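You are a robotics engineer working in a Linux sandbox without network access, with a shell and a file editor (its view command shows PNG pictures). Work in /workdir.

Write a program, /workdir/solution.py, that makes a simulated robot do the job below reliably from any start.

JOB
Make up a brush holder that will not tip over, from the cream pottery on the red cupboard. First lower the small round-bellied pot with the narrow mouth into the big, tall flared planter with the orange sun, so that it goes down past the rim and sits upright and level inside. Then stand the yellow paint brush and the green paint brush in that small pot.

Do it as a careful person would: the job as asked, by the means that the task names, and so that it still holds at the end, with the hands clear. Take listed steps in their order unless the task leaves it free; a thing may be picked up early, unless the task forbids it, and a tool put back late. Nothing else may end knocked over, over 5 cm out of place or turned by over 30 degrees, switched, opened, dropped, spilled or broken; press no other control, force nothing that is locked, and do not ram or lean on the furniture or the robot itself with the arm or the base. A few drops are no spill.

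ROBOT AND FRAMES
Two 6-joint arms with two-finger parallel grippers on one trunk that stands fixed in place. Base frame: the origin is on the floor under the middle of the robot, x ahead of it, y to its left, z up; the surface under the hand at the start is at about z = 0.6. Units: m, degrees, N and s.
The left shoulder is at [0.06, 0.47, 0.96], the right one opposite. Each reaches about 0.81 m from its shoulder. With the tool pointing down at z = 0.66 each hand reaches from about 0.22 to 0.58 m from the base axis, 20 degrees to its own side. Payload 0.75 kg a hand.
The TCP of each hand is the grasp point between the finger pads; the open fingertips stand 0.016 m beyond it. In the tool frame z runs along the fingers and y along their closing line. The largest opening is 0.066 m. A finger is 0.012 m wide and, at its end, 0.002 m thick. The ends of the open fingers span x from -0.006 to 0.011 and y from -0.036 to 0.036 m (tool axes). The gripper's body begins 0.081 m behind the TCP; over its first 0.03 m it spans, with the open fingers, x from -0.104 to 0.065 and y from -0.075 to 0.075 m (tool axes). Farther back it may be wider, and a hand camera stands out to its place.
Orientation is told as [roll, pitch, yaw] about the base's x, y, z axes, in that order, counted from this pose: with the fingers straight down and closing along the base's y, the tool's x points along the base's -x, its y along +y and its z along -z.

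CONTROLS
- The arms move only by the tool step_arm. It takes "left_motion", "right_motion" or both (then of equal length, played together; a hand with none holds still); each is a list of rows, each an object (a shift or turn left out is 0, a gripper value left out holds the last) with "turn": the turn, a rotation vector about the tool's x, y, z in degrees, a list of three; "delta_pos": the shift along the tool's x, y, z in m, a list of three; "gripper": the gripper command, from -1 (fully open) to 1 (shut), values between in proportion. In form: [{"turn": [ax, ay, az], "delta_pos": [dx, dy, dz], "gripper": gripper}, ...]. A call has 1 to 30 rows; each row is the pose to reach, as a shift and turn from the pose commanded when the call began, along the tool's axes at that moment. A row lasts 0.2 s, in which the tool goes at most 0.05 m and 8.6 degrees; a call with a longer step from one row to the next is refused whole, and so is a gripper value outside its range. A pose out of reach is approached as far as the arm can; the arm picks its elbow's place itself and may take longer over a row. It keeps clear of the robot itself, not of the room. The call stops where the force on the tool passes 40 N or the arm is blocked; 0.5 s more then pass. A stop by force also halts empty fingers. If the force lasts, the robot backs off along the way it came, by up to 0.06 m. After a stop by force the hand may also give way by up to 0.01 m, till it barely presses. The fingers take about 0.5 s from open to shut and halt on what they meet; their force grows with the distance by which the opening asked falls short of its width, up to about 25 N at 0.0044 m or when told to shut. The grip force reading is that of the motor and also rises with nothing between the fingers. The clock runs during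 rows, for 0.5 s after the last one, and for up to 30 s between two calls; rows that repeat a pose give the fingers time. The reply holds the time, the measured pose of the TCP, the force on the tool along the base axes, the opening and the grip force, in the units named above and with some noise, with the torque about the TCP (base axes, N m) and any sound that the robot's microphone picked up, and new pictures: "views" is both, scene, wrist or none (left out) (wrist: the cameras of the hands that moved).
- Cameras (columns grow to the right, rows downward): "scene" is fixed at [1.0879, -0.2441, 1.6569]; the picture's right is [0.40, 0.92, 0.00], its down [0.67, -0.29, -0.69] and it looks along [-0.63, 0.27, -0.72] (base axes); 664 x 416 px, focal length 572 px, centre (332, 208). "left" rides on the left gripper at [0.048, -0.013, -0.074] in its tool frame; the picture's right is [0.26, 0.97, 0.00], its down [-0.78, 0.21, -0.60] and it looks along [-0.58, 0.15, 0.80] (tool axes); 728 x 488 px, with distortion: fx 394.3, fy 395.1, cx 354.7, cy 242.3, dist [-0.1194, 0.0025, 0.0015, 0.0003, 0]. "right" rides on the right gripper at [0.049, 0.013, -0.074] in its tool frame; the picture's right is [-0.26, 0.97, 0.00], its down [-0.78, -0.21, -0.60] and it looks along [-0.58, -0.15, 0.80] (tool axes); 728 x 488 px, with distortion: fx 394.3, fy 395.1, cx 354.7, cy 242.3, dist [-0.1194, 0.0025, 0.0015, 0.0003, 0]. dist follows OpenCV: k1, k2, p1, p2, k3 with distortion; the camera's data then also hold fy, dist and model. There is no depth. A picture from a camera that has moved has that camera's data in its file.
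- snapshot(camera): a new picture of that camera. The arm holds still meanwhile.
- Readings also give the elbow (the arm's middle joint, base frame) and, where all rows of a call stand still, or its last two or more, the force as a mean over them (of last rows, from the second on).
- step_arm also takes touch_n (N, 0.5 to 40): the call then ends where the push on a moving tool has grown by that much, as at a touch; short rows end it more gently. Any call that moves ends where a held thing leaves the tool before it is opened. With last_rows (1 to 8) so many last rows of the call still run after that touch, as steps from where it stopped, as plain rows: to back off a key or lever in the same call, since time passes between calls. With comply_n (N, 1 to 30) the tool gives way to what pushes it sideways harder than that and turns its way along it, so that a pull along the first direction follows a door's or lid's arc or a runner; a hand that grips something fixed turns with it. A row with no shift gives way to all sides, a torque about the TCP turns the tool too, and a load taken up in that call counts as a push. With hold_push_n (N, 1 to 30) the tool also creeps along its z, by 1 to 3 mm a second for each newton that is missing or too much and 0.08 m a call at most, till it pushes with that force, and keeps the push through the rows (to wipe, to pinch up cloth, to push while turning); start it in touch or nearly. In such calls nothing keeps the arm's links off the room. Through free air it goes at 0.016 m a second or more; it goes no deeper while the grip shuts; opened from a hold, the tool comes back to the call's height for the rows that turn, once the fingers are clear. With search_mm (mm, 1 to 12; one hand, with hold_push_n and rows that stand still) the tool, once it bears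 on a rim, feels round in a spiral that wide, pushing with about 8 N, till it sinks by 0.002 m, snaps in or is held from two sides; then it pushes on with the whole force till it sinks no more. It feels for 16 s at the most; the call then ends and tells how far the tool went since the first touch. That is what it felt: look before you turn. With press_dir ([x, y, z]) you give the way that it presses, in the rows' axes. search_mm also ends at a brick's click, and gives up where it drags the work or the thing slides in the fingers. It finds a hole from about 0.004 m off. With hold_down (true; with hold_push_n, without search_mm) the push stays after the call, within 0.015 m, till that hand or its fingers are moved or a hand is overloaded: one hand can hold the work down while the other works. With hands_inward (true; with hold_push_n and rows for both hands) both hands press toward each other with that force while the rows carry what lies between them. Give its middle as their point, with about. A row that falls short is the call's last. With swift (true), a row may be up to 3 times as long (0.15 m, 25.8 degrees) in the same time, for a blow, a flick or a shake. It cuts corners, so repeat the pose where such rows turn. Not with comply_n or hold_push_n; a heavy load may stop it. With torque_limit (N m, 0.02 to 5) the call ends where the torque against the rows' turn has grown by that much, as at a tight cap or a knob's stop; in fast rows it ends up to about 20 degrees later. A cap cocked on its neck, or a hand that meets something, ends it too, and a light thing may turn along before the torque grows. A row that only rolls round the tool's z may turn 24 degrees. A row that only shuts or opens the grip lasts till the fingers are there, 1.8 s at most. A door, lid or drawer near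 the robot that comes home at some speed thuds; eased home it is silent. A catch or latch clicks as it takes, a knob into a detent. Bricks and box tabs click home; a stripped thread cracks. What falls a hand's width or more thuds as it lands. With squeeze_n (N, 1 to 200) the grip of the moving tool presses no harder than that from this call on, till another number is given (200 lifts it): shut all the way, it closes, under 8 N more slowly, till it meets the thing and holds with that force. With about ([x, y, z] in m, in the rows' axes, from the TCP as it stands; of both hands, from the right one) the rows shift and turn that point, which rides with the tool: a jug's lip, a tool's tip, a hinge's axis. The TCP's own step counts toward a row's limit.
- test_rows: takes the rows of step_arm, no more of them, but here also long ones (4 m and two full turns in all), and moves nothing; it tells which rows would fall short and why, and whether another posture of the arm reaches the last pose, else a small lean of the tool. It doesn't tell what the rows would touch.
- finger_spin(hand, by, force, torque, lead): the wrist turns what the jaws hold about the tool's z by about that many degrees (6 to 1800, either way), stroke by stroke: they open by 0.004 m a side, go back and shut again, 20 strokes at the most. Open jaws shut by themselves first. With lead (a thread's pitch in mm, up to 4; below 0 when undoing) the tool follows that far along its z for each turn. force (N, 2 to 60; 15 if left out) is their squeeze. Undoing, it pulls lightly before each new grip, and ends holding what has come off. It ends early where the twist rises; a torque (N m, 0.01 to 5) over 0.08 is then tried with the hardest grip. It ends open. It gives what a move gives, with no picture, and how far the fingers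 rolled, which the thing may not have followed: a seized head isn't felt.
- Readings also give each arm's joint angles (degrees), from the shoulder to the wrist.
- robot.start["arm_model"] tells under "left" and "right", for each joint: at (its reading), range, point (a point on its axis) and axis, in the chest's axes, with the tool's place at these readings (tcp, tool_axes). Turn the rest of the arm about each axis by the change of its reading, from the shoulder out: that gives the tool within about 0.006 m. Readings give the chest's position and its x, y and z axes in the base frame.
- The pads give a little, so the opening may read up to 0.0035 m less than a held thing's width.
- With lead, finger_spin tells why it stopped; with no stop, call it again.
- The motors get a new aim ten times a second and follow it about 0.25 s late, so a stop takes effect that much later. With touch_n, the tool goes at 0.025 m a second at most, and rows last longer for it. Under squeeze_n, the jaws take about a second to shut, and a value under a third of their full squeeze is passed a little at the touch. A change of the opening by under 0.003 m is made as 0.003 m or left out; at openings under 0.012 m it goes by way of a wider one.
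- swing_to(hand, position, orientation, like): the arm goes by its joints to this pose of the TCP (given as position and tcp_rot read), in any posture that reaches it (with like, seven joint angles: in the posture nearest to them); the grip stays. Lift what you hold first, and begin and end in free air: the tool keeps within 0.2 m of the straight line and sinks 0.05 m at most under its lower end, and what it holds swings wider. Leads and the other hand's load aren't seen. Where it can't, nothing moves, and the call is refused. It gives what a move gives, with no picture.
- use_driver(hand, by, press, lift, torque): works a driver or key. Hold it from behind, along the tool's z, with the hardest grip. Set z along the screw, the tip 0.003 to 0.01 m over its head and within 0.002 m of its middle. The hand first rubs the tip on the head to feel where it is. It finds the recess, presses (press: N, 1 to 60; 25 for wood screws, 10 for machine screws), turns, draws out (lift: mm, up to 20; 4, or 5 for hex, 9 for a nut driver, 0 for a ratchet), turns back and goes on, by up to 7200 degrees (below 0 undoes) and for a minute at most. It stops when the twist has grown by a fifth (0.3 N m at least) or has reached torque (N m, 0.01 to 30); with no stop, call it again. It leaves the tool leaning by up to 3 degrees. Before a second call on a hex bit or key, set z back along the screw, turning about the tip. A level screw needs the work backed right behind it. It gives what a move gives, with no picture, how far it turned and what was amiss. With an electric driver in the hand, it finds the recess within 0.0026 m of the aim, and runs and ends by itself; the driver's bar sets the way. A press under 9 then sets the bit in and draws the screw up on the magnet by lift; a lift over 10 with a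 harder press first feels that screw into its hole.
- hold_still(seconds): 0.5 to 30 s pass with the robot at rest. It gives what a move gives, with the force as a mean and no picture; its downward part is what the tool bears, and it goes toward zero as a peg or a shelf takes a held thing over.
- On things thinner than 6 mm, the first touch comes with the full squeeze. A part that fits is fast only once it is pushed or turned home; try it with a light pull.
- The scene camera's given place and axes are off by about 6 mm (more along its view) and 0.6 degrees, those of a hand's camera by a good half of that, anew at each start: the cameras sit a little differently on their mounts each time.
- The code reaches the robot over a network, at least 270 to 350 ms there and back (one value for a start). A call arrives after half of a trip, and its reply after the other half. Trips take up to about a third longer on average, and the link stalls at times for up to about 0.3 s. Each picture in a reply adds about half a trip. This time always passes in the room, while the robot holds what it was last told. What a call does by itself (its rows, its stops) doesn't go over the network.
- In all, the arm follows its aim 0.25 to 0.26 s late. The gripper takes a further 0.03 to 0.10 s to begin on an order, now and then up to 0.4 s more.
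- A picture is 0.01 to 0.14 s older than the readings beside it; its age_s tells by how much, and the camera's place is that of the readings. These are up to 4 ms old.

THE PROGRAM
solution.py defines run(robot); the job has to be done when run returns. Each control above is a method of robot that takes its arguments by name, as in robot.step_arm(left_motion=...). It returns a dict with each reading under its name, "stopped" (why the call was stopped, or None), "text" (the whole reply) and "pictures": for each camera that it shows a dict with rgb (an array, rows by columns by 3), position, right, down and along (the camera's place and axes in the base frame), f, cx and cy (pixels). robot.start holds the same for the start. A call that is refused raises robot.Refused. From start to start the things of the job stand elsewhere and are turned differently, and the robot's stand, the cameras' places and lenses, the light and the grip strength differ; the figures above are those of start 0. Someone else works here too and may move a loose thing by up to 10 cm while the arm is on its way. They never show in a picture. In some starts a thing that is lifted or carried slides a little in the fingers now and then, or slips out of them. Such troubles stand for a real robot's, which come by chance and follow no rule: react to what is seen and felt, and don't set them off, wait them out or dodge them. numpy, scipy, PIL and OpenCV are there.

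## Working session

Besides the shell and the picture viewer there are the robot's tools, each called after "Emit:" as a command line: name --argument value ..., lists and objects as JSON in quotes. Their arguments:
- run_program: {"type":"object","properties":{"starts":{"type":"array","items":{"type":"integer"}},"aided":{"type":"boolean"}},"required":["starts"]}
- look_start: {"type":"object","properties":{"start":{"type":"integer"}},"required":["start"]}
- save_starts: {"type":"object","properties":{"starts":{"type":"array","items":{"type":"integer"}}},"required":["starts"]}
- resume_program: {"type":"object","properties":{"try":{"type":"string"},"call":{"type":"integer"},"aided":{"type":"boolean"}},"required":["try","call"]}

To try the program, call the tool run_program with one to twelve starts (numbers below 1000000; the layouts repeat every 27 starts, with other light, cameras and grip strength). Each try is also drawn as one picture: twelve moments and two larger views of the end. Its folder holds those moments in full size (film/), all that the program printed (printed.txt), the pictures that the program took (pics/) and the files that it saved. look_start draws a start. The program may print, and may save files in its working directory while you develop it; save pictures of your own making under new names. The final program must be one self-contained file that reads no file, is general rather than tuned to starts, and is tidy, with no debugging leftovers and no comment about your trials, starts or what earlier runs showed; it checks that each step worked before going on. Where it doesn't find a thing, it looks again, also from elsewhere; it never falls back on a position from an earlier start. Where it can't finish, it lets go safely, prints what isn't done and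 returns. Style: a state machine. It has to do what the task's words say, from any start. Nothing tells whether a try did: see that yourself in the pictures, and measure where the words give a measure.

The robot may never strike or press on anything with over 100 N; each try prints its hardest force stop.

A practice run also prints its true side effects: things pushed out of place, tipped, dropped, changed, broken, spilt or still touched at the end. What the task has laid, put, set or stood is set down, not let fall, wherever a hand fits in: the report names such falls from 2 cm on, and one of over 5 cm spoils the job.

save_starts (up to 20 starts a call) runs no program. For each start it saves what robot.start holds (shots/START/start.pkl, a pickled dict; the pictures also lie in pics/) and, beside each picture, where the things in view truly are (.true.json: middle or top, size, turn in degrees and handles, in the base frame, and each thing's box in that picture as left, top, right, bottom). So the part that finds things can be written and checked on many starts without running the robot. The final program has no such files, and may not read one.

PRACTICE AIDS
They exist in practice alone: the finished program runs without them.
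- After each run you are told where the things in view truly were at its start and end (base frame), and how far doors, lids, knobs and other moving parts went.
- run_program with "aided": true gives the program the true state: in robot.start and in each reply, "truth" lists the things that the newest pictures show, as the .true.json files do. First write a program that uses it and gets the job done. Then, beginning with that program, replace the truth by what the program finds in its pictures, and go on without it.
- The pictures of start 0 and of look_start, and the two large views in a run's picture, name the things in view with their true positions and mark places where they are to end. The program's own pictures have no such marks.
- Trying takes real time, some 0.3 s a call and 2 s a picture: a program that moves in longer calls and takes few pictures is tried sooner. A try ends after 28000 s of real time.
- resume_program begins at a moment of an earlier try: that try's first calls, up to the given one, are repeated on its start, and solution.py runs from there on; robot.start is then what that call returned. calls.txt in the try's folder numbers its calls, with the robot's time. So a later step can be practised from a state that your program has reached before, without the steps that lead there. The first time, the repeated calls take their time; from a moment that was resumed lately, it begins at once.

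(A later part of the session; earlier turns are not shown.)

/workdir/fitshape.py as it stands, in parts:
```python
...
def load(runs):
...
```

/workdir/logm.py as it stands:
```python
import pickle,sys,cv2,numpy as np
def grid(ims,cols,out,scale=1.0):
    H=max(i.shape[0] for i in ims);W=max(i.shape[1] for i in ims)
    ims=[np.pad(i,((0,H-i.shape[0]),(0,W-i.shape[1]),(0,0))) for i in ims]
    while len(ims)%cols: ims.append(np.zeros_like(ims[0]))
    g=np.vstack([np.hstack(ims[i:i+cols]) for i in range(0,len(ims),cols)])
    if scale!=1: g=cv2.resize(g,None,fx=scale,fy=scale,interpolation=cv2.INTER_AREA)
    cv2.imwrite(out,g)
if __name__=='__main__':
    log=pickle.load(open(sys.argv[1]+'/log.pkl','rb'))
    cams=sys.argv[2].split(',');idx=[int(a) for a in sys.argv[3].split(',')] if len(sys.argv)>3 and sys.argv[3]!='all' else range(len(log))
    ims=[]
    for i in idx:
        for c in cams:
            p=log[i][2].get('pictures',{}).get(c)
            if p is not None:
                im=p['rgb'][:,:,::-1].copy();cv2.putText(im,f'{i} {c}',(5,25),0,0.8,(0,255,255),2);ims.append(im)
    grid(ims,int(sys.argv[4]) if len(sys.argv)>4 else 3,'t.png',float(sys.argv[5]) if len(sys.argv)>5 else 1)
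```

View /workdir/start0/pics/000_scene.png

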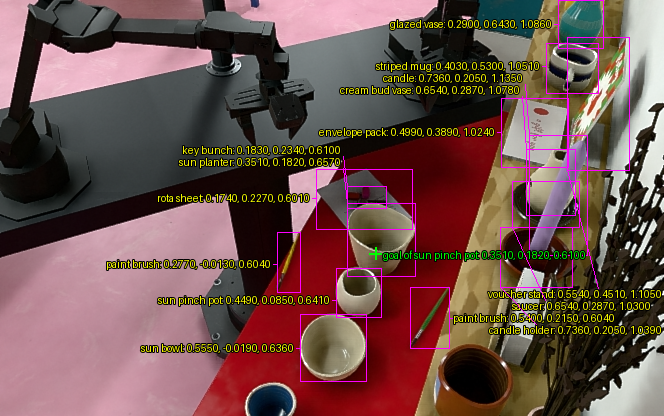

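```bash
cd /workdir; cat summ.py; python3 summ.py | head -60; cat mont.py; cat fitfinger.py; cat topview.py
```

```text
import json,pickle,sys
import numpy as np
for s in range(40):
    try: t=json.load(open(f'shots/{s}/pics/000_scene.true.json'))['things']
    except Exception as e: continue
    d=pickle.load(open(f'shots/{s}/start.pkl','rb'))
    print(s,'L',d['left_position'],'R',d['right_position'],'cam',d['pictures']['scene']['position'],d['pictures']['scene']['along'],d['pictures']['scene']['f'], d['chest position'])
    for x in t:
        if 'centre' in x and x['centre'][2]<0.9 or x['name'] in('candle',):
            print('    ',x['name'],x['centre'],x.get('size'),x.get('yaw'))
0 L [0.3351, 0.3007, 1.0055] R [0.2881, -0.0271, 0.9864] cam [ 1.0879 -0.2441  1.6569] [-0.6327  0.272  -0.725 ] 571.5 [-0.0, 0.0, 0.9601]
     sun pinch pot [0.449, 0.085, 0.641] [0.096, 0.091, 0.082] -53.0
     paint brush [0.277, -0.013, 0.604] [0.18, 0.008, 0.008] -36.0
     paint brush [0.54, 0.215, 0.604] [0.18, 0.008, 0.008] -57.0
     sun planter [0.351, 0.182, 0.657] [0.144, 0.137, 0.113] -136.0
     candle [0.736, 0.205, 1.135] [0.022, 0.022, 0.218] -45.0
     key bunch [0.183, 0.234, 0.61] [0.11, 0.1, 0.02] -25.0
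     sun bowl [0.555, -0.019, 0.636] [0.132, 0.126, 0.071] -65.0
     rota sheet [0.174, 0.227, 0.601] None None
1 L [0.302, 0.2895, 0.9347] R [0.2893, 0.0038, 0.9283] cam [ 0.7795 -0.0489  1.4314] [-0.5838  0.2189 -0.7819] 461.3 [0.0, -0.0, 0.9599]
     sun pinch pot [0.395, 0.147, 0.641] [0.096, 0.091, 0.082] -165.0
     paint brush [0.285, 0.026, 0.604] [0.18, 0.008, 0.008] -24.0
     paint brush [0.484, 0.205, 0.604] [0.18, 0.008, 0.008] 131.0
     sun planter [0.348, 0.327, 0.657] [0.144, 0.137, 0.113] -126.0
     key bunch [0.147, 0.269, 0.61] [0.11, 0.1, 0.02] -25.0
     rota sheet [0.139, 0.262, 0.601] None None
     sun bowl [0.52, 0.017, 0.636] [0.132, 0.126, 0.071] -65.0
     candle [0.7, 0.241, 1.135] [0.022, 0.022, 0.218] -45.0
2 L [0.2952, 0.2967, 0.9561] R [0.2875, -0.0327, 0.9284] cam [ 0.4124 -0.5955  1.2858] [-0.1328  0.803  -0.581 ] 476.5 [0.0, -0.0001, 0.9599]
     sun pinch pot [0.413, 0.121, 0.641] [0.096, 0.091, 0.082] -53.0
     paint brush [0.378, -0.08, 0.604] [0.18, 0.008, 0.008] 164.0
     paint brush [0.508, 0.267, 0.604] [0.18, 0.008, 0.008] -72.0
     sun planter [0.33, 0.241, 0.657] [0.144, 0.137, 0.113] -53.0
     sun bowl [0.52, 0.017, 0.636] [0.132, 0.126, 0.071] -65.0
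     key bunch [0.148, 0.269, 0.61] [0.11, 0.1, 0.02] -25.0
     rota sheet [0.139, 0.262, 0.601] None None
     doodled cup [0.587, -0.134, 0.635] [0.088, 0.084, 0.069] -53.0
     candle [0.7, 0.24, 1.135] [0.022, 0.022, 0.218] -45.0
3 L [0.2876, -0.0316, 0.9534] R [0.2878, -0.3642, 0.9584] cam [0.3951 0.4268 1.4187] [-0.058  -0.667  -0.7428] 571.5 [-0.0001, 0.0001, 0.9601]
     sun pinch pot [0.409, -0.231, 0.641] [0.096, 0.091, 0.082] -104.0
     paint brush [0.237, -0.264, 0.604] [0.18, 0.008, 0.008] -96.0
     paint brush [0.518, -0.356, 0.604] [0.18, 0.008, 0.008] 90.0
     sun bowl [0.379, -0.406, 0.636] [0.132, 0.126, 0.071] -110.0
     key bunch [0.295, 0.036, 0.61] [0.11, 0.1, 0.02] -70.0
     sun planter [0.464, -0.052, 0.657] [0.144, 0.137, 0.113] -67.0
     rota sheet [0.283, 0.037, 0.601] None None
     doodled cup [0.32, -0.56, 0.635] [0.088, 0.084, 0.069] -98.0
4 L [0.3916, 0.2811, 0.9615] R [0.4065, -0.094, 0.9389] cam [ 0.7988 -0.3199  1.3558] [-0.568   0.4575 -0.6841] 481.0 [-0.0001, 0.0002, 0.96]
     sun pinch pot [0.449, 0.086, 0.641] [0.096, 0.091, 0.082] -53.0
     paint brush [0.378, -0.076, 0.604] [0.18, 0.008, 0.008] 153.0
     paint brush [0.483, 0.268, 0.604] [0.18, 0.008, 0.008] 140.0
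     sun planter [0.365, 0.205, 0.657] [0.144, 0.137, 0.113] -53.0
     sun bowl [0.555, -0.019, 0.636] [0.132, 0.126, 0.071] -65.0
     doodled cup [0.623, -0.169, 0.635] [0.088, 0.084, 0.069] -53.0
     key bunch [0.183, 0.234, 0.61] [0.11, 0.1, 0.02] -25.0
     rota sheet [0.174, 0.227, 0.601] None None
5 L [0.289, -0.0075, 0.8969] R [0.3111, -0.3166, 0.9346] cam [0.3614 0.5175 1.3657] [-0.0596 -0.7297 -0.6812] 571.5 [-0.0001, -0.0, 0.96]
     sun pinch pot [0.351, -0.194, 0.641] [0.096, 0.091, 0.082] -168.0
     paint brush [0.265, -0.209, 0.604] [0.18, 0.008, 0.008] -98.0
     paint brush [0.503, -0.306, 0.604] [0.18, 0.008, 0.008] 99.0
     key bunch [0.295, 0.086, 0.61] [0.11, 0.1, 0.02] -70.0
     sun planter [0.465, 0.008, 0.657] [0.144, 0.137, 0.113] -169.0
     sun bowl [0.379, -0.356, 0.636] [0.132, 0.126, 0.071] -110.0
     rota sheet [0.283, 0.087, 0.601] None None
     doodled cup [0.32, -0.51, 0.635] [0.088, 0.084, 0.069] -98.0
6 L [0.4116, 0.251, 0.9422] R [0.348, -0.0639, 0.9842] cam [ 1.0114 -0.5033  1.547 ] [-0.5922  0.4851 -0.6434] 571.5 [0.0001, -0.0001, 0.9602]
     sun pinch pot [0.484, 0.05, 0.641] [0.096, 0.091, 0.082] -53.0
     paint brush [0.382, -0.058, 0.604] [0.18, 0.008, 0.008] -36.0
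     paint brush [0.547, 0.141, 0.604] [0.18, 0.008, 0.008] -46.0
     sun planter [0.409, 0.307, 0.657] [0.144, 0.137, 0.113] 151.0
import pickle,sys,cv2,numpy as np
def mont(starts,cam,out,cols=3):
    ims=[]
    for s in starts:
        d=pickle.load(open(f'shots/{s}/start.pkl','rb'))
        im=d['pictures'][cam]['rgb'][:,:,::-1].copy()
        cv2.putText(im,str(s),(5,25),0,0.8,(0,255,255),2)
        ims.append(im)
    while len(ims)%cols: ims.append(np.zeros_like(ims[0]))
    cv2.imwrite(out,np.vstack([np.hstack(ims[i:i+cols]) for i in range(0,len(ims),cols)]))
mont(range(0,9),'scene','m0.png');mont(range(9,18),'scene','m1.png');mont(range(18,27),'scene','m2.png')
mont(range(0,9),'right','mr.png');mont(range(0,9),'left','ml.png')
import sys;sys.path.insert(0,'/workdir');sys.path.insert(0,'/workdir/src')
from fitshape import *
from logm import grid
# per finger (side s): tip +x corner, tip -x corner, end of outer edge, end of inner edge ; y relative to pad plane, outward positive
F0=np.array([[[.007,.001,.016],[-.005,0,.016],[.019,.010,-.014],[-.018,0,-.014]]]*2)
def pts(F,width):
    X=[];D=[]
    for k,s in enumerate((-1,1)):
        P=F[k].copy();P[:,1]=s*(P[:,1]+width/2)
        for a,b,t in((2,0,np.linspace(.35,.95,10)),(0,1,np.linspace(.25,.75,5)),(1,3,np.linspace(.08,.95,12))):
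            X.append(P[a]+t[:,None]*(P[b]-P[a]));D.append(np.tile(P[b]-P[a],(len(t),1)))
    return np.vstack(X),np.vstack(D)
def mk(d,h,tag):
    c=dict(d['pictures'][h]);R=read_rot(d[h+'_tcp_rot'])
    c['position']=R.T@(c['position']-d[h+'_position'])
    for k in('right','down','along'):c[k]=R.T@c[k]
    p=Pic(c,{},h,tag);p.w=d[h+'_grip_width'];p.m=np.sqrt(cv2.GaussianBlur(p.rgb.astype('f4'),(0,0),.8).max(2));return p
def normals(p,F,e=None):
    X,D=pts(F,p.w);u=p.pix(p.norm(X,e));t=unit(p.pix(p.norm(X+.01*D,e))-u);n=np.c_[t[:,1],-t[:,0]];n[27:]*=-1;return u,n
def meas(p,F,L):
    u,n=normals(p,F);s=np.arange(-L-2,L+2.1,.5);g=samp(p.m,u[:,None]+s[None,:,None]*n[:,None]);gr=g[:,6:]-g[:,:-6];sc=gr*(g[:,:-6]<8)
    j=sc.argmax(1);I=np.arange(len(j));ok=(sc[I,j]>1)&(j>0)&(j<sc.shape[1]-1)
    return u+s[j+3][:,None]*n,n,ok
def res(p,F,m,e): return (((p.pix(p.norm(pts(F,p.w)[0],e))-m[0])*m[1]).sum(1))[m[2]]
G=[]
for s in range(40):
    d=pickle.load(open(f'shots/{s}/start.pkl','rb'))
    for h in('left','right'):
        if s!=8:G.append([mk(d,h,s)])
log=pickle.load(open('runs/005_start8/log.pkl','rb'))
for h in('left','right'):G.append([mk(log[i][2],h,8) for i in(0,1,2)])
F=F0.copy()
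for g in G:
    p=g[0];u,n=normals(p,F);X=pts(F,p.w)[0];best=-1e9
    for z in np.arange(-.016,.0161,.002):
      for x in np.arange(-.006,.0061,.001):
        E=np.arange(-.006,.0061,.001);d=(X-p.p0)@p.R0-np.c_[0*E+x,E,0*E+z][:,None];U=p.pix(d[...,:2]/d[...,2:])
        sc=np.clip(samp(p.m,U+5*n)-samp(p.m,U-5*n),-2,3).sum(1)-(x*x+E*E)/.004**2
        if sc.max()>best:best=sc.max();e=np.r_[x,E[sc.argmax()],z,0,0,0]
    for p in g:p.e=e
PR=1/np.r_[.002,.002,.005,[.004]*3]**2
for L in(14,12,10,8,6,4,3,3,3):
    H=np.zeros((24,24));gg=np.zeros(24);keep=[];al=[]
    for g in G:
        e=g[0].e;M=[meas(p,F,L) for p in g];f=lambda F,e:np.concatenate([res(p,F,m,e) for p,m in zip(g,M)]);r=f(F,e)
        Je=np.stack([(f(F,e+1e-6*d)-r)/1e-6 for d in np.eye(6)],1);Js=np.stack([(f(F+1e-6*d.reshape(F.shape),e)-r)/1e-6 for d in np.eye(24)],1)
        w=1/(1+(r/(L/4))**2);A=Je.T@(Je*w[:,None])+np.diag(PR);B=Je.T@(Js*w[:,None]);ge=Je.T@(w*r)+PR*e;Ai=np.linalg.inv(A)
        H+=Js.T@(Js*w[:,None])-B.T@Ai@B;gg+=Js.T@(w*r)-B.T@Ai@ge;keep.append((g,Ai,B,ge));al.append(r)
    P=1/np.array([[[.002,.001,.002],[.002,.0005,.002],[.005,.005,1e-4],[.005,.001,1e-4]]]*2).ravel()**2
    d=-np.linalg.solve(H+np.diag(P),gg+P*(F-F0).ravel());F=F+d.reshape(F.shape)
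    for g,Ai,B,ge in keep:
        e=g[0].e-Ai@(ge+B@d)
        for p in g:p.e=e
    print(L,sum(map(len,al)),np.median(abs(np.concatenate(al))))
print(F*1000);E=np.array([g[0].e for g in G]);print(E.mean(0)*1e3,E.std(0)*1e3)
for g in G:
    if g[0].tag in(0,7,3):print(g[0].tag,g[0].kind,g[0].e*1e3,g[0].p0*1e3)
ims=[]
for g in G[:8]+G[-1:]:
    p=g[-1];im=(255*(p.rgb[:,:,::-1]/255.)**.5).astype('u1')
    for u in normals(p,F)[0]:cv2.circle(im,(int(round(u[0])),int(round(u[1]))),1,(0,255,0),-1)
    ims.append(im[90:330,100:630])
grid(ims,3,'t.png',1)
import pickle,sys,cv2,numpy as np,json
def top(s,z):
    d=pickle.load(open(f'shots/{s}/start.pkl','rb'));p=d['pictures']['scene']
    T={x['name']:x for x in json.load(open(f'shots/{s}/pics/000_scene.true.json'))['things']}
    xs=np.arange(-0.2,0.9,0.002);ys=np.arange(-0.7,0.7,0.002)
    Y,X=np.meshgrid(ys[::-1],xs[::-1])
    P=np.stack([X,Y,np.full_like(X,z)],-1)-p['position']
    w=P@p['along'];u=P@p['right']/w*p['f']+p['cx'];v=P@p['down']/w*p['f']+p['cy']
    im=cv2.remap(p['rgb'][:,:,::-1],u.astype('f4'),v.astype('f4'),cv2.INTER_LINEAR)
    for x in np.arange(-0.2,0.9,0.1):
        r=int((0.898-x)/0.002);cv2.line(im,(0,r),(699,r),(0,255,255),1);cv2.putText(im,'%.1f'%x,(0,r),0,0.4,(255,255,255))
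    for y in np.arange(-0.6,0.7,0.1):
        c=int((0.698-y)/0.002);cv2.line(im,(c,0),(c,549),(0,255,255),1);cv2.putText(im,'%.1f'%y,(c,12),0,0.4,(255,255,255))
    cv2.putText(im,f'{s} z={z}',(30,45),0,0.8,(0,255,0),2)
    return im
cv2.imwrite('t.png',np.vstack([np.hstack([top(7,0.6),top(8,0.6),top(11,0.6)]),np.hstack([top(3,1.021),top(11,1.021),top(11,0.833)])]))Traceback (most recent call last):
  File "/workdir/summ.py", line 7, in <module>
    print(s,'L',d['left_position'],'R',d['right_position'],'cam',d['pictures']['scene']['position'],d['pictures']['scene']['along'],d['pictures']['scene']['f'], d['chest position'])
    ~~~~~^^^^^^^^^^^^^^^^^^^^^^^^^^^^^^^^^^^^^^^^^^^^^^^^^^^^^^^^^^^^^^^^^^^^^^^^^^^^^^^^^^^^^^^^^^^^^^^^^^^^^^^^^^^^^^^^^^^^^^^^^^^^^^^^^^^^^^^^^^^^^^^^^^^^^^^^^^^^^^^^^^^^^^^^^^^^
BrokenPipeError: [Errno 32] Broken pipe
```

```bash
cd /workdir; cat shots/0/pics/000_scene.true.json | head -c 1500; echo; python3 -c "
import pickle
d=pickle.load(open('shots/0/start.pkl','rb'))
print(d.keys()); print(d['text'][:1500])
"
```

```text
{"time_s": 0.0, "things": [{"name": "sun pinch pot", "centre": [0.449, 0.085, 0.641], "size": [0.096, 0.091, 0.082], "yaw": -53.0, "tilt": 0, "foot_top_z": [0.6, 0.682], "box": [336, 268, 381, 317]}, {"name": "sun planter", "top": [0.351, 0.182, 0.607], "size": [0.069, 0.069], "yaw": -136.0}, {"name": "paint brush", "centre": [0.277, -0.013, 0.604], "size": [0.18, 0.008, 0.008], "yaw": -36.0, "tilt": 0, "foot_top_z": [0.6, 0.608], "box": [277, 232, 300, 292]}, {"name": "paint brush", "centre": [0.54, 0.215, 0.604], "size": [0.18, 0.008, 0.008], "yaw": -57.0, "tilt": 0, "foot_top_z": [0.6, 0.608], "box": [410, 287, 449, 348]}, {"name": "envelope pack", "centre": [0.499, 0.389, 1.024], "size": [0.17, 0.088, 0.007], "yaw": -45.0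, "tilt": 0, "foot_top_z": [1.021, 1.028], "box": [501, 98, 568, 167]}, {"name": "striped mug", "centre": [0.403, 0.53, 1.051], "size": [0.11, 0.074, 0.06], "yaw": -45.0, "tilt": 0, "foot_top_z": [1.021, 1.081], "box": [546, 43, 598, 93]}, {"name": "voucher stand", "centre": [0.554, 0.451, 1.105], "size": [0.125, 0.054, 0.169], "yaw": -45.0, "tilt": 0, "foot_top_z": [1.021, 1.19], "box": [567, 37, 629, 170]}, {"name": "saucer", "centre": [0.654, 0.287, 1.03], "size": [0.1, 0.095, 0.018], "yaw": -53.0, "tilt": 0, "foot_top_z": [1.021, 1.039], "box": [512, 181, 579, 227]}, {"name": "cream bud vase", "centre": [0.654, 0.287, 1.078], "size": [0.066, 0.066, 0.1], "yaw": -53.0, "tilt": 0, "foot_top_z": [1.028, 1.128], "box": [526, 149, 575, 215]}, {"name": "gla
dict_keys(['stopped', 'text', 'clock', 'left_position', 'left_tcp_rot', 'left_contact_force', 'left_moment', 'left_grip_width', 'left_grip_force', 'left_joint angles', 'left_elbow', 'right_position', 'right_tcp_rot', 'right_contact_force', 'right_moment', 'right_grip_width', 'right_grip_force', 'right_joint angles', 'right_elbow', 'chest position', 'chest axes', 'pictures', 'arm_model'])
clock: 0.0
left_position: [0.3351, 0.3007, 1.0055]
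left_tcp_rot: [0.4, 0.4, -0.1]
left_contact_force: [0.3, 0.4, 0.5]
left_moment: [0.0, -0.02, 0.02]
left_grip_width: 0.0659
left_grip_force: 0.0
left_joint angles: [31.7, -5.5, 0.0, 106.8, -0.1, 79.2, 31.6]
left_elbow: [0.0861, 0.454, 1.2639]
right_position: [0.2881, -0.0271, 0.9864]
right_tcp_rot: [-0.6, 0.3, 0.1]
right_contact_force: [-0.4, -0.5, -0.5]
right_moment: [-0.02, 0.0, 0.0]
right_grip_width: 0.0659
right_grip_force: 0.2
right_joint angles: [62.7, 29.9, 0.0, 61.0, 0.0, 89.9, 62.6]
right_elbow: [0.152, -0.2909, 1.1909]
chest position: [-0.0, 0.0, 0.9601]
chest axes: [[1.0, 0.0, 0.0], [0.0, 1.0, 0.0], [0.0, 0.0, 1.0]]
```

```bash
cd /workdir; cat > laytop.py <<'EOF'
import json,pickle,cv2,numpy as np
def things(s):
    th=[]
    for c in('scene','left','right'): th+=json.load(open(f'shots/{s}/pics/000_{c}.true.json'))['things']
    out=[];seen=set()
    for t in th:
        if 'centre' in t:
            k=(t['name'],tuple(np.round(t['centre'],2)))
            if k not in seen: seen.add(k);out.append(t)
    return out
if __name__=='__main__':
  ims=[]
  for s in range(27):
    im=np.full((250,380,3),255,'u1');S=300
    px=lambda x,y:(int(190-y*S),int(235-x*S))
    for y in(.47,-.47):
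        cv2.circle(im,px(.06,y),4,(0,0,0),-1);cv2.circle(im,px(.06,y),int(.53*S),(200,200,200),1);cv2.circle(im,px(.06,y),int(.62*S),(160,200,160),1)
    cv2.line(im,px(.183,.6),px(.183,-.6),(0,0,0),1)
    nb=0
    for t in things(s):
        c=t['centre'];n=t['name']
        col={'sun pinch pot':(0,0,255),'sun planter':(0,140,255),'sun bowl':(120,120,120),'doodled cup':(255,0,0)}.get(n)
        if col: cv2.circle(im,px(*c[:2]),int(t['size'][0]/2*S),col,2)
        if n=='paint brush':
            a=np.radians(t['yaw']);d=np.array([np.cos(a),np.sin(a)])*.09;p=np.array(c[:2])
            cv2.line(im,px(*(p-d)),px(*(p+d)),(0,200,230) if nb==0 else (0,150,0),2);cv2.circle(im,px(*(p+d)),3,(0,0,80),-1);nb+=1
        if n=='key bunch':
            cv2.circle(im,px(*c[:2]),int(.05*S),(200,0,200),1);a=np.radians(t['yaw']+70);nn=np.array([np.cos(a),np.sin(a)]);tt=np.array([-nn[1],nn[0]])
            for o in(.283,-.117):
                p=np.array(c[:2])+o*nn;cv2.line(im,px(*(p-tt)),px(*(p+tt)),(0,0,160),1)
    cv2.putText(im,str(s),(5,25),0,.8,(0,0,0),2);cv2.rectangle(im,(0,0),(379,249),(0,0,0),1);ims.append(im)
  while len(ims)%5: ims.append(ims[0]*0+255)
  cv2.imwrite('t.png',np.vstack([np.hstack(ims[i:i+5]) for i in range(0,30,5)]))
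EOF
python3 laytop.py
```

```text
(no output)
```

View /workdir/t.png

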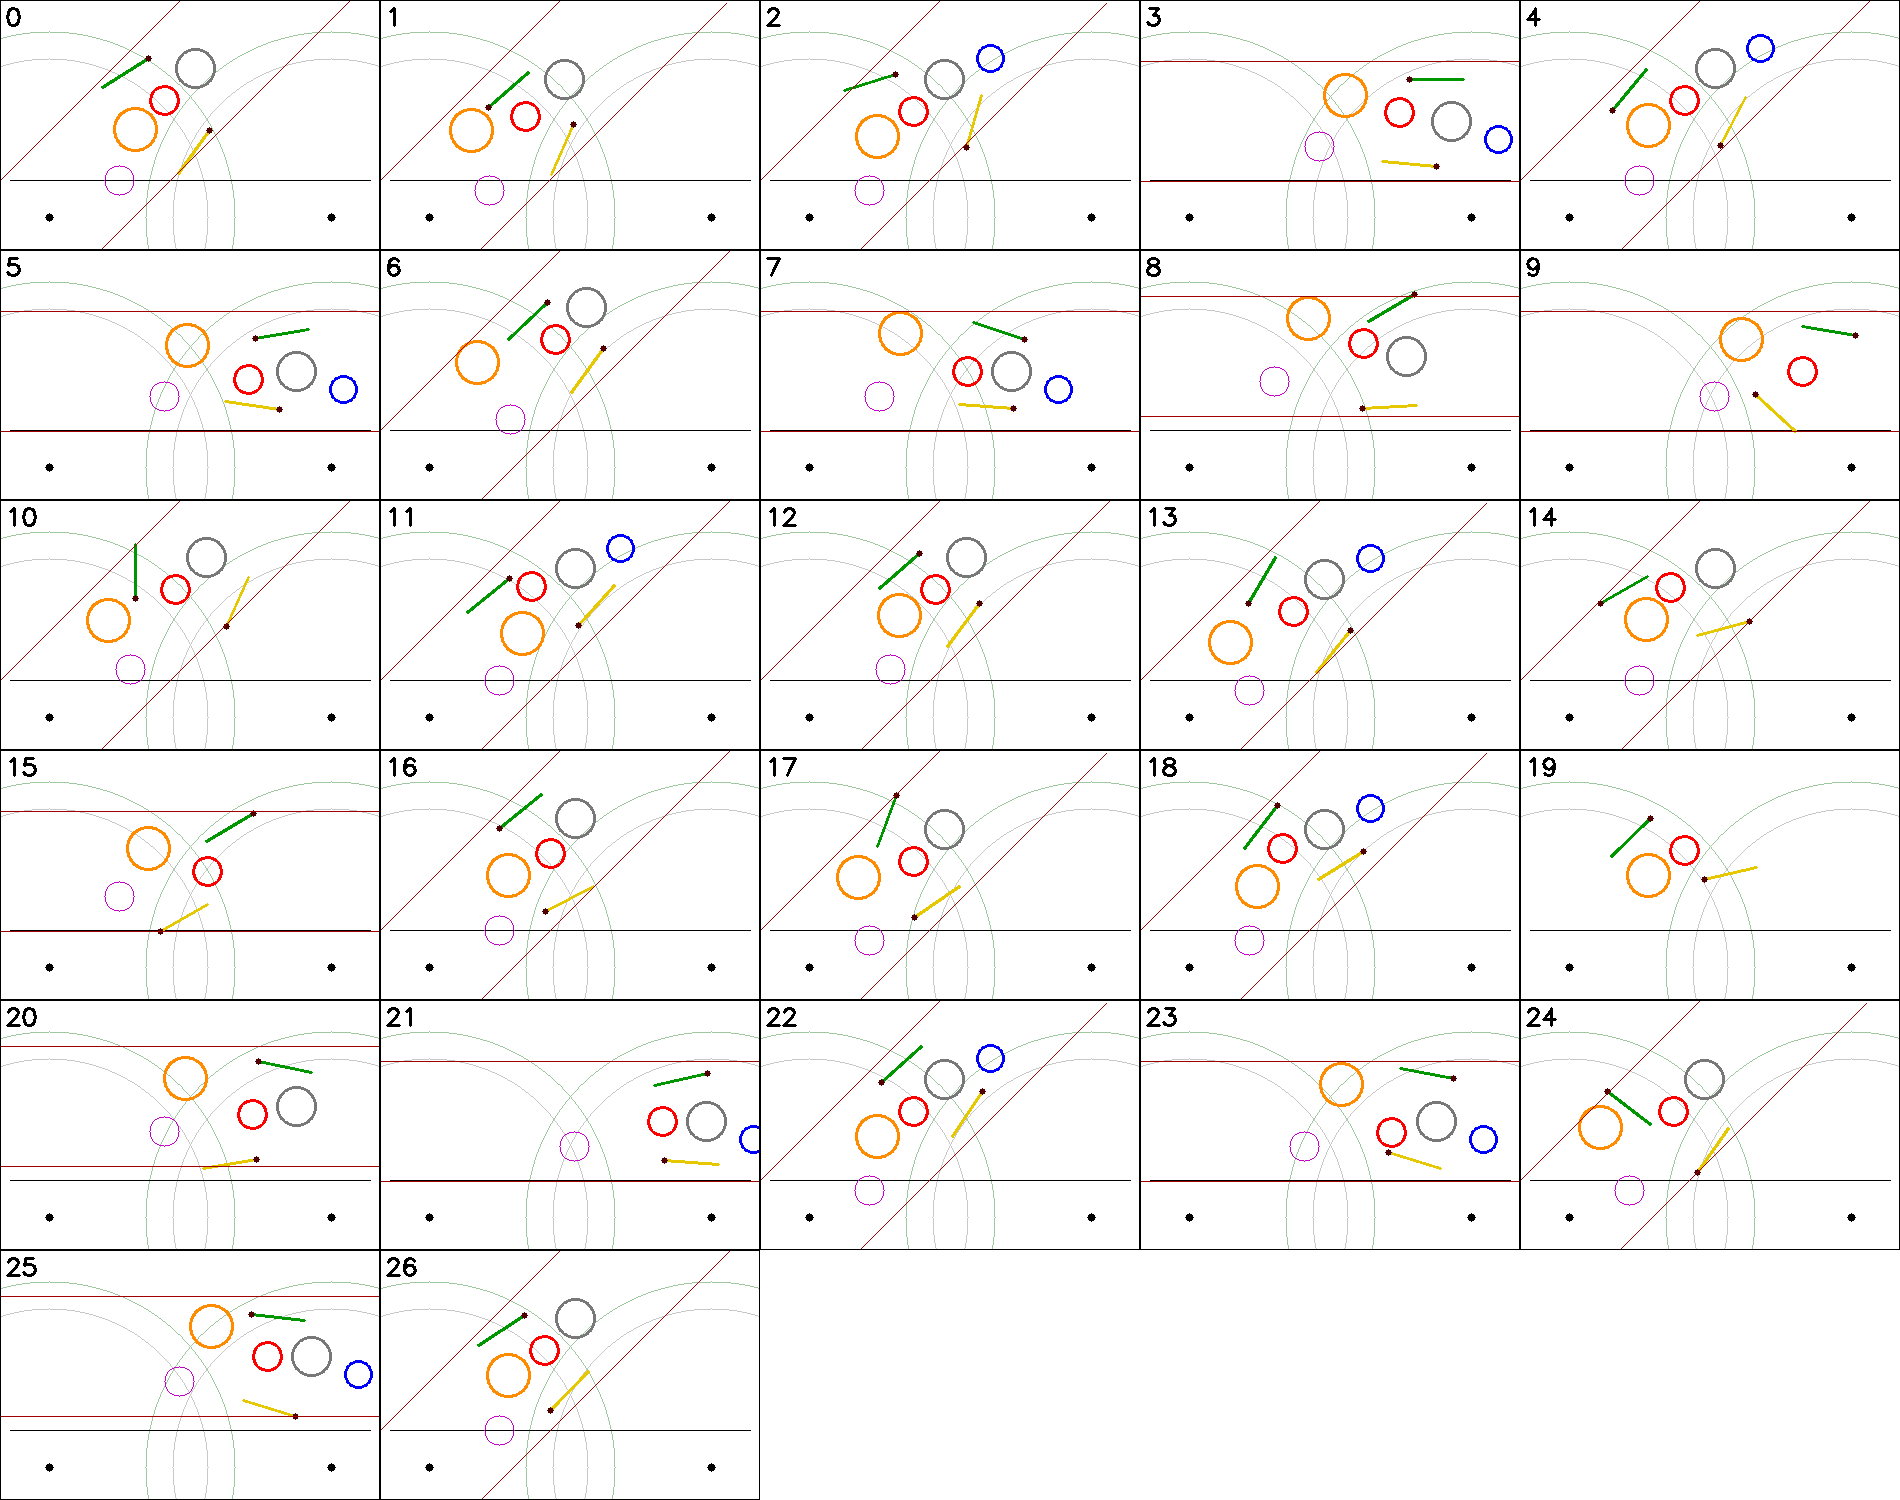

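```bash
cd /workdir; python3 -c "
import pickle,numpy as np
np.set_printoptions(suppress=True,linewidth=200,precision=2)
SH,_=pickle.load(open('shape.pkl','rb'));K=11
for n in SH:print(n,SH[n][:K+1]*1000,'\n ',SH[n][K+1:K+9]*100,'\n ',SH[n][K+9:K+17]*100,'\n ',SH[n][K+17:]*1000)
"; python3 logm.py runs/004_start3 left,right 0,2,7,12,40,45 3 0.7; ls runs; cat logm.py
```

```text
pot [30.07 33.66 38.33 42.58 45.88 47.33 47.16 45.08 41.9  36.29 38.95 79.61] 
  [-2.8  -2.19  1.63  0.47 -0.65  1.91 -0.89  0.28] 
  [-2.17 -0.15 -0.28  2.79  2.15  0.76 -0.18  0.14] 
  [-0.6  -0.19 -0.62  0.49 -1.41  1.35  0.2  -0.23]
planter [ 50.04  50.92  52.98  54.93  57.46  60.36  63.27  66.18  68.51  69.64  71.07 109.65] 
  [ 1.21  0.19  0.04 -0.45  0.51  0.22  0.09  0.1 ] 
  [-0.66  0.6   2.97  0.03 -0.95 -2.64 -0.76  0.26] 
  [ 1.36 -0.47  1.85 -0.18 -2.97 -2.04  0.35 -0.23]
bowl [33.58 37.05 41.57 46.56 52.51 57.92 61.37 63.55 64.88 63.81 65.13 67.89] 
  [-2.76  3.   -2.32  0.9  -0.4   1.38  1.48  0.26] 
  [-3.15 -0.63  2.08  2.94  2.09  0.2  -0.59  0.06] 
  [ 0.11  0.31 -0.72  0.2  -1.5  -1.35  0.44  0.04]
cup [31.86 32.15 32.73 33.86 35.35 37.08 38.81 40.55 41.94 43.7  43.39 65.7 ] 
  [-3.86 -0.09  2.08 -1.02 -0.95  0.04  0.13 -0.34] 
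  [-5.36  0.62  2.26 -3.32  1.41  1.07 -2.07 -0.57] 
  [-1.24  0.2  -1.56 -0.47 -1.6   0.22  1.22  0.34]
003_start0
004_start3
004_start4
004_start7
005_start8
import pickle,sys,cv2,numpy as np
def grid(ims,cols,out,scale=1.0):
    H=max(i.shape[0] for i in ims);W=max(i.shape[1] for i in ims)
    ims=[np.pad(i,((0,H-i.shape[0]),(0,W-i.shape[1]),(0,0))) for i in ims]
    while len(ims)%cols: ims.append(np.zeros_like(ims[0]))
    g=np.vstack([np.hstack(ims[i:i+cols]) for i in range(0,len(ims),cols)])
    if scale!=1: g=cv2.resize(g,None,fx=scale,fy=scale,interpolation=cv2.INTER_AREA)
    cv2.imwrite(out,g)
if __name__=='__main__':
    log=pickle.load(open(sys.argv[1]+'/log.pkl','rb'))
    cams=sys.argv[2].split(',');idx=[int(a) for a in sys.argv[3].split(',')] if len(sys.argv)>3 and sys.argv[3]!='all' else range(len(log))
    ims=[]
    for i in idx:
        for c in cams:
            p=log[i][2].get('pictures',{}).get(c)
            if p is not None:
                im=p['rgb'][:,:,::-1].copy();cv2.putText(im,f'{i} {c}',(5,25),0,0.8,(0,255,255),2);ims.append(im)
    grid(ims,int(sys.argv[4]) if len(sys.argv)>4 else 3,'t.png',float(sys.argv[5]) if len(sys.argv)>5 else 1)
```

View /workdir/m2.png

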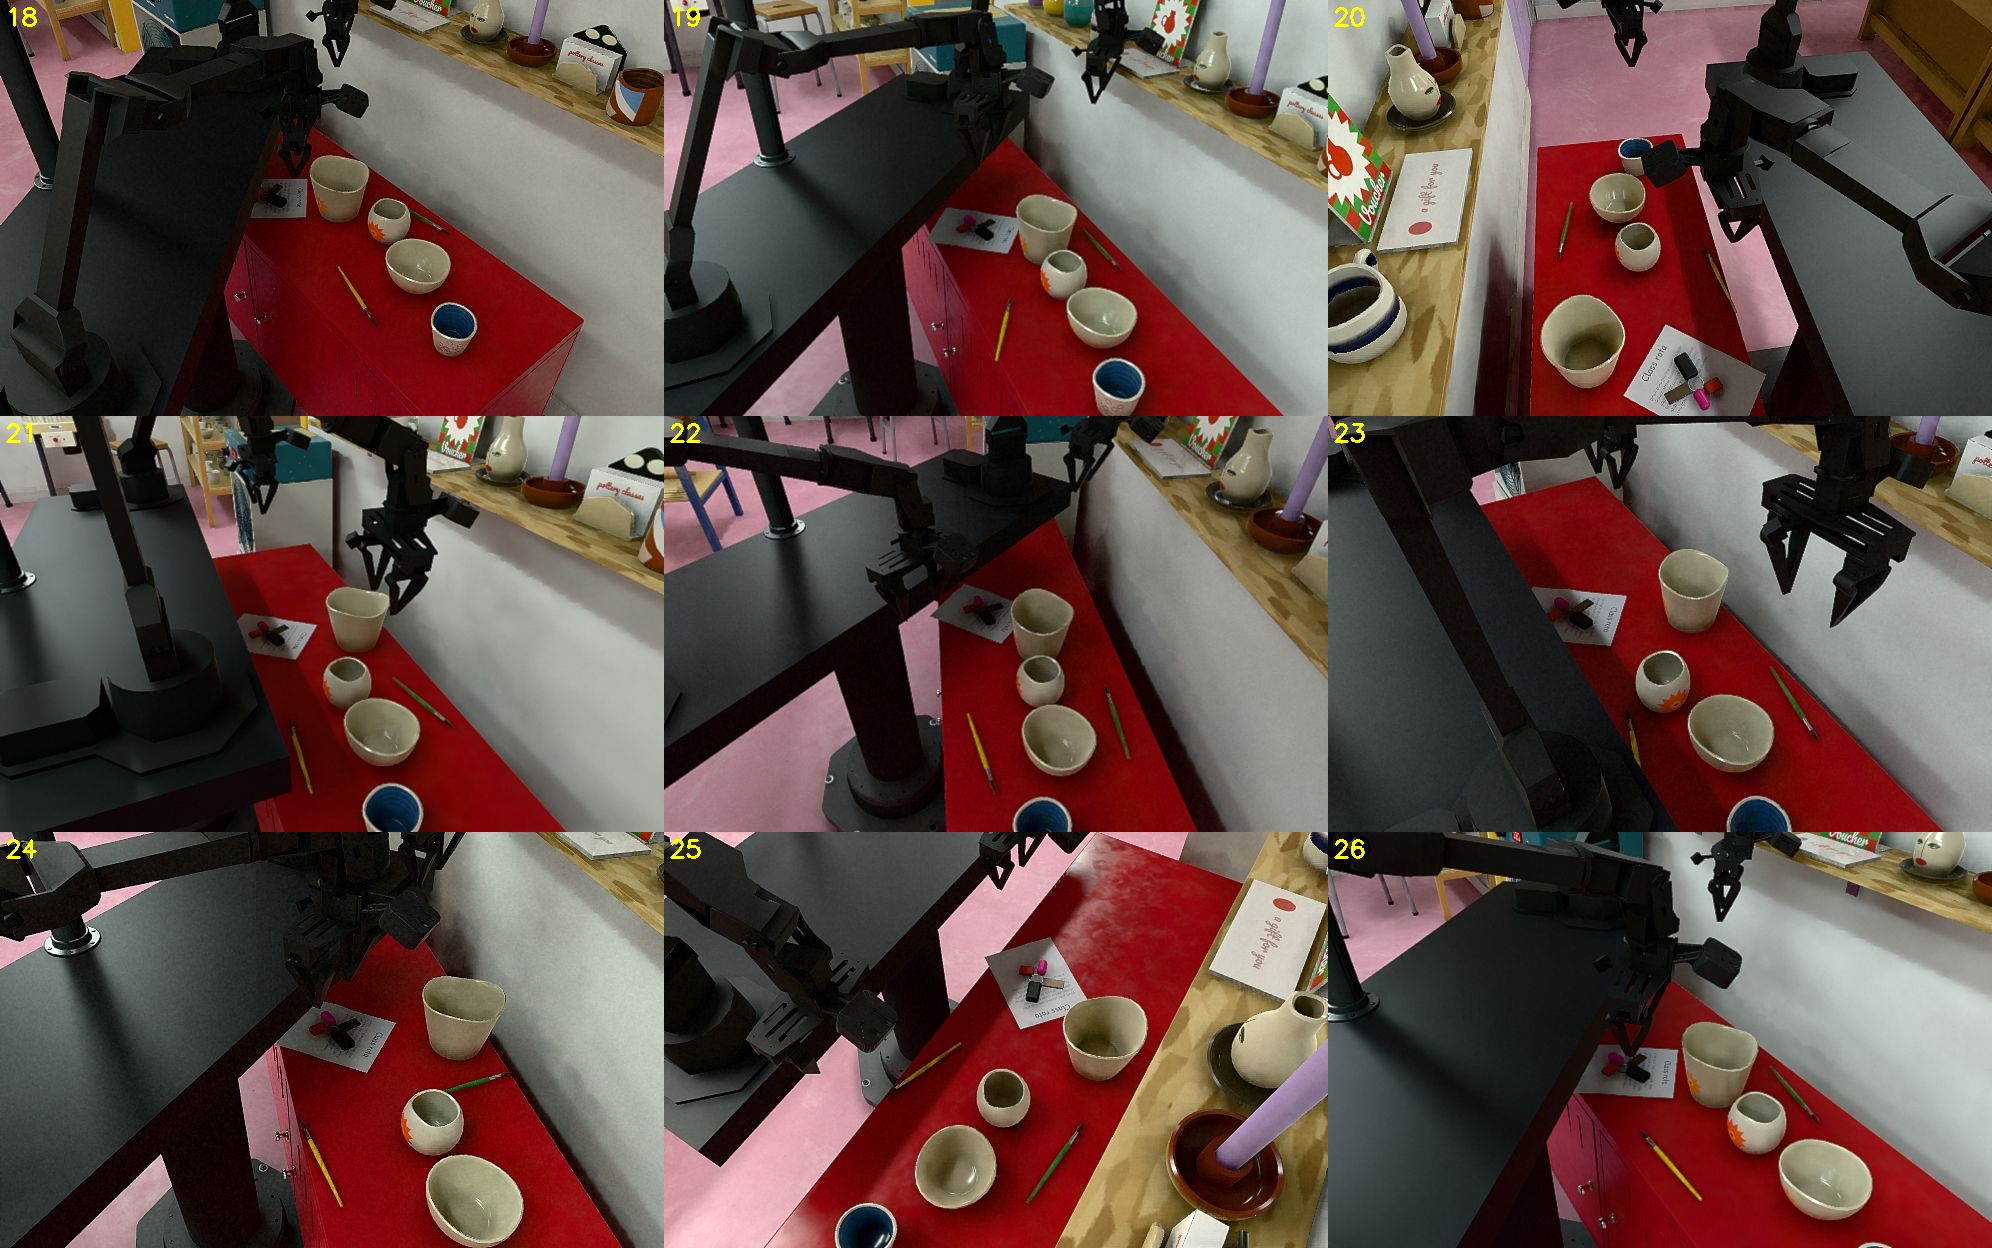

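```bash
cd /workdir; python3 -c "
import pickle
for r in ['003_start0','004_start3','004_start7']:
    log=pickle.load(open('runs/'+r+'/log.pkl','rb'))
    print(r,[(i,list(o['pictures'])[0][0]) for i,(n,a,o) in enumerate(log) if o.get('pictures')])
"; python3 - <<'EOF'
import pickle,sys
sys.path.insert(0,'/workdir')
from logm import grid
ims=[]
for r in ['003_start0','004_start3','004_start7']:
    log=pickle.load(open('/workdir/runs/'+r+'/log.pkl','rb'))
    P=[p['rgb'][:,:,::-1] for n,a,o in log[1:] for c,p in o.get('pictures',{}).items() if c!='scene']
    ims+=P[2::7][:3]
grid(ims,3,'/workdir/t.png',0.85)
EOF
```

```text
003_start0 [(0, 's'), (1, 's'), (2, 's'), (3, 's'), (4, 's'), (5, 's'), (6, 's'), (7, 's'), (8, 's'), (9, 's'), (10, 's'), (11, 's'), (12, 's'), (13, 's'), (14, 's'), (15, 's'), (16, 's'), (18, 'r')]
004_start3 [(0, 's'), (2, 'l'), (6, 'l'), (7, 'l'), (11, 'l'), (12, 'l'), (16, 'l'), (17, 'l'), (21, 'l'), (22, 'l'), (26, 'l'), (27, 'l'), (31, 'l'), (32, 'l'), (36, 'l'), (39, 's'), (40, 'r'), (44, 'r'), (45, 'r'), (49, 'r'), (50, 'r'), (54, 'r'), (55, 'r'), (59, 'r'), (60, 'r'), (64, 'r')]
004_start7 [(0, 's'), (2, 'l'), (6, 'l'), (7, 'l'), (11, 'l'), (12, 'l'), (16, 'l'), (17, 'l'), (21, 'l'), (22, 'l'), (26, 'l'), (27, 'l'), (31, 'l'), (32, 'l'), (36, 'l'), (39, 's'), (40, 'r'), (44, 'r'), (45, 'r'), (49, 'r'), (50, 'r'), (54, 'r'), (55, 'r'), (59, 'r'), (60, 'r'), (64, 'r'), (65, 'r'), (69, 'r'), (70, 'r'), (74, 'r'), (77, 's')]
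```

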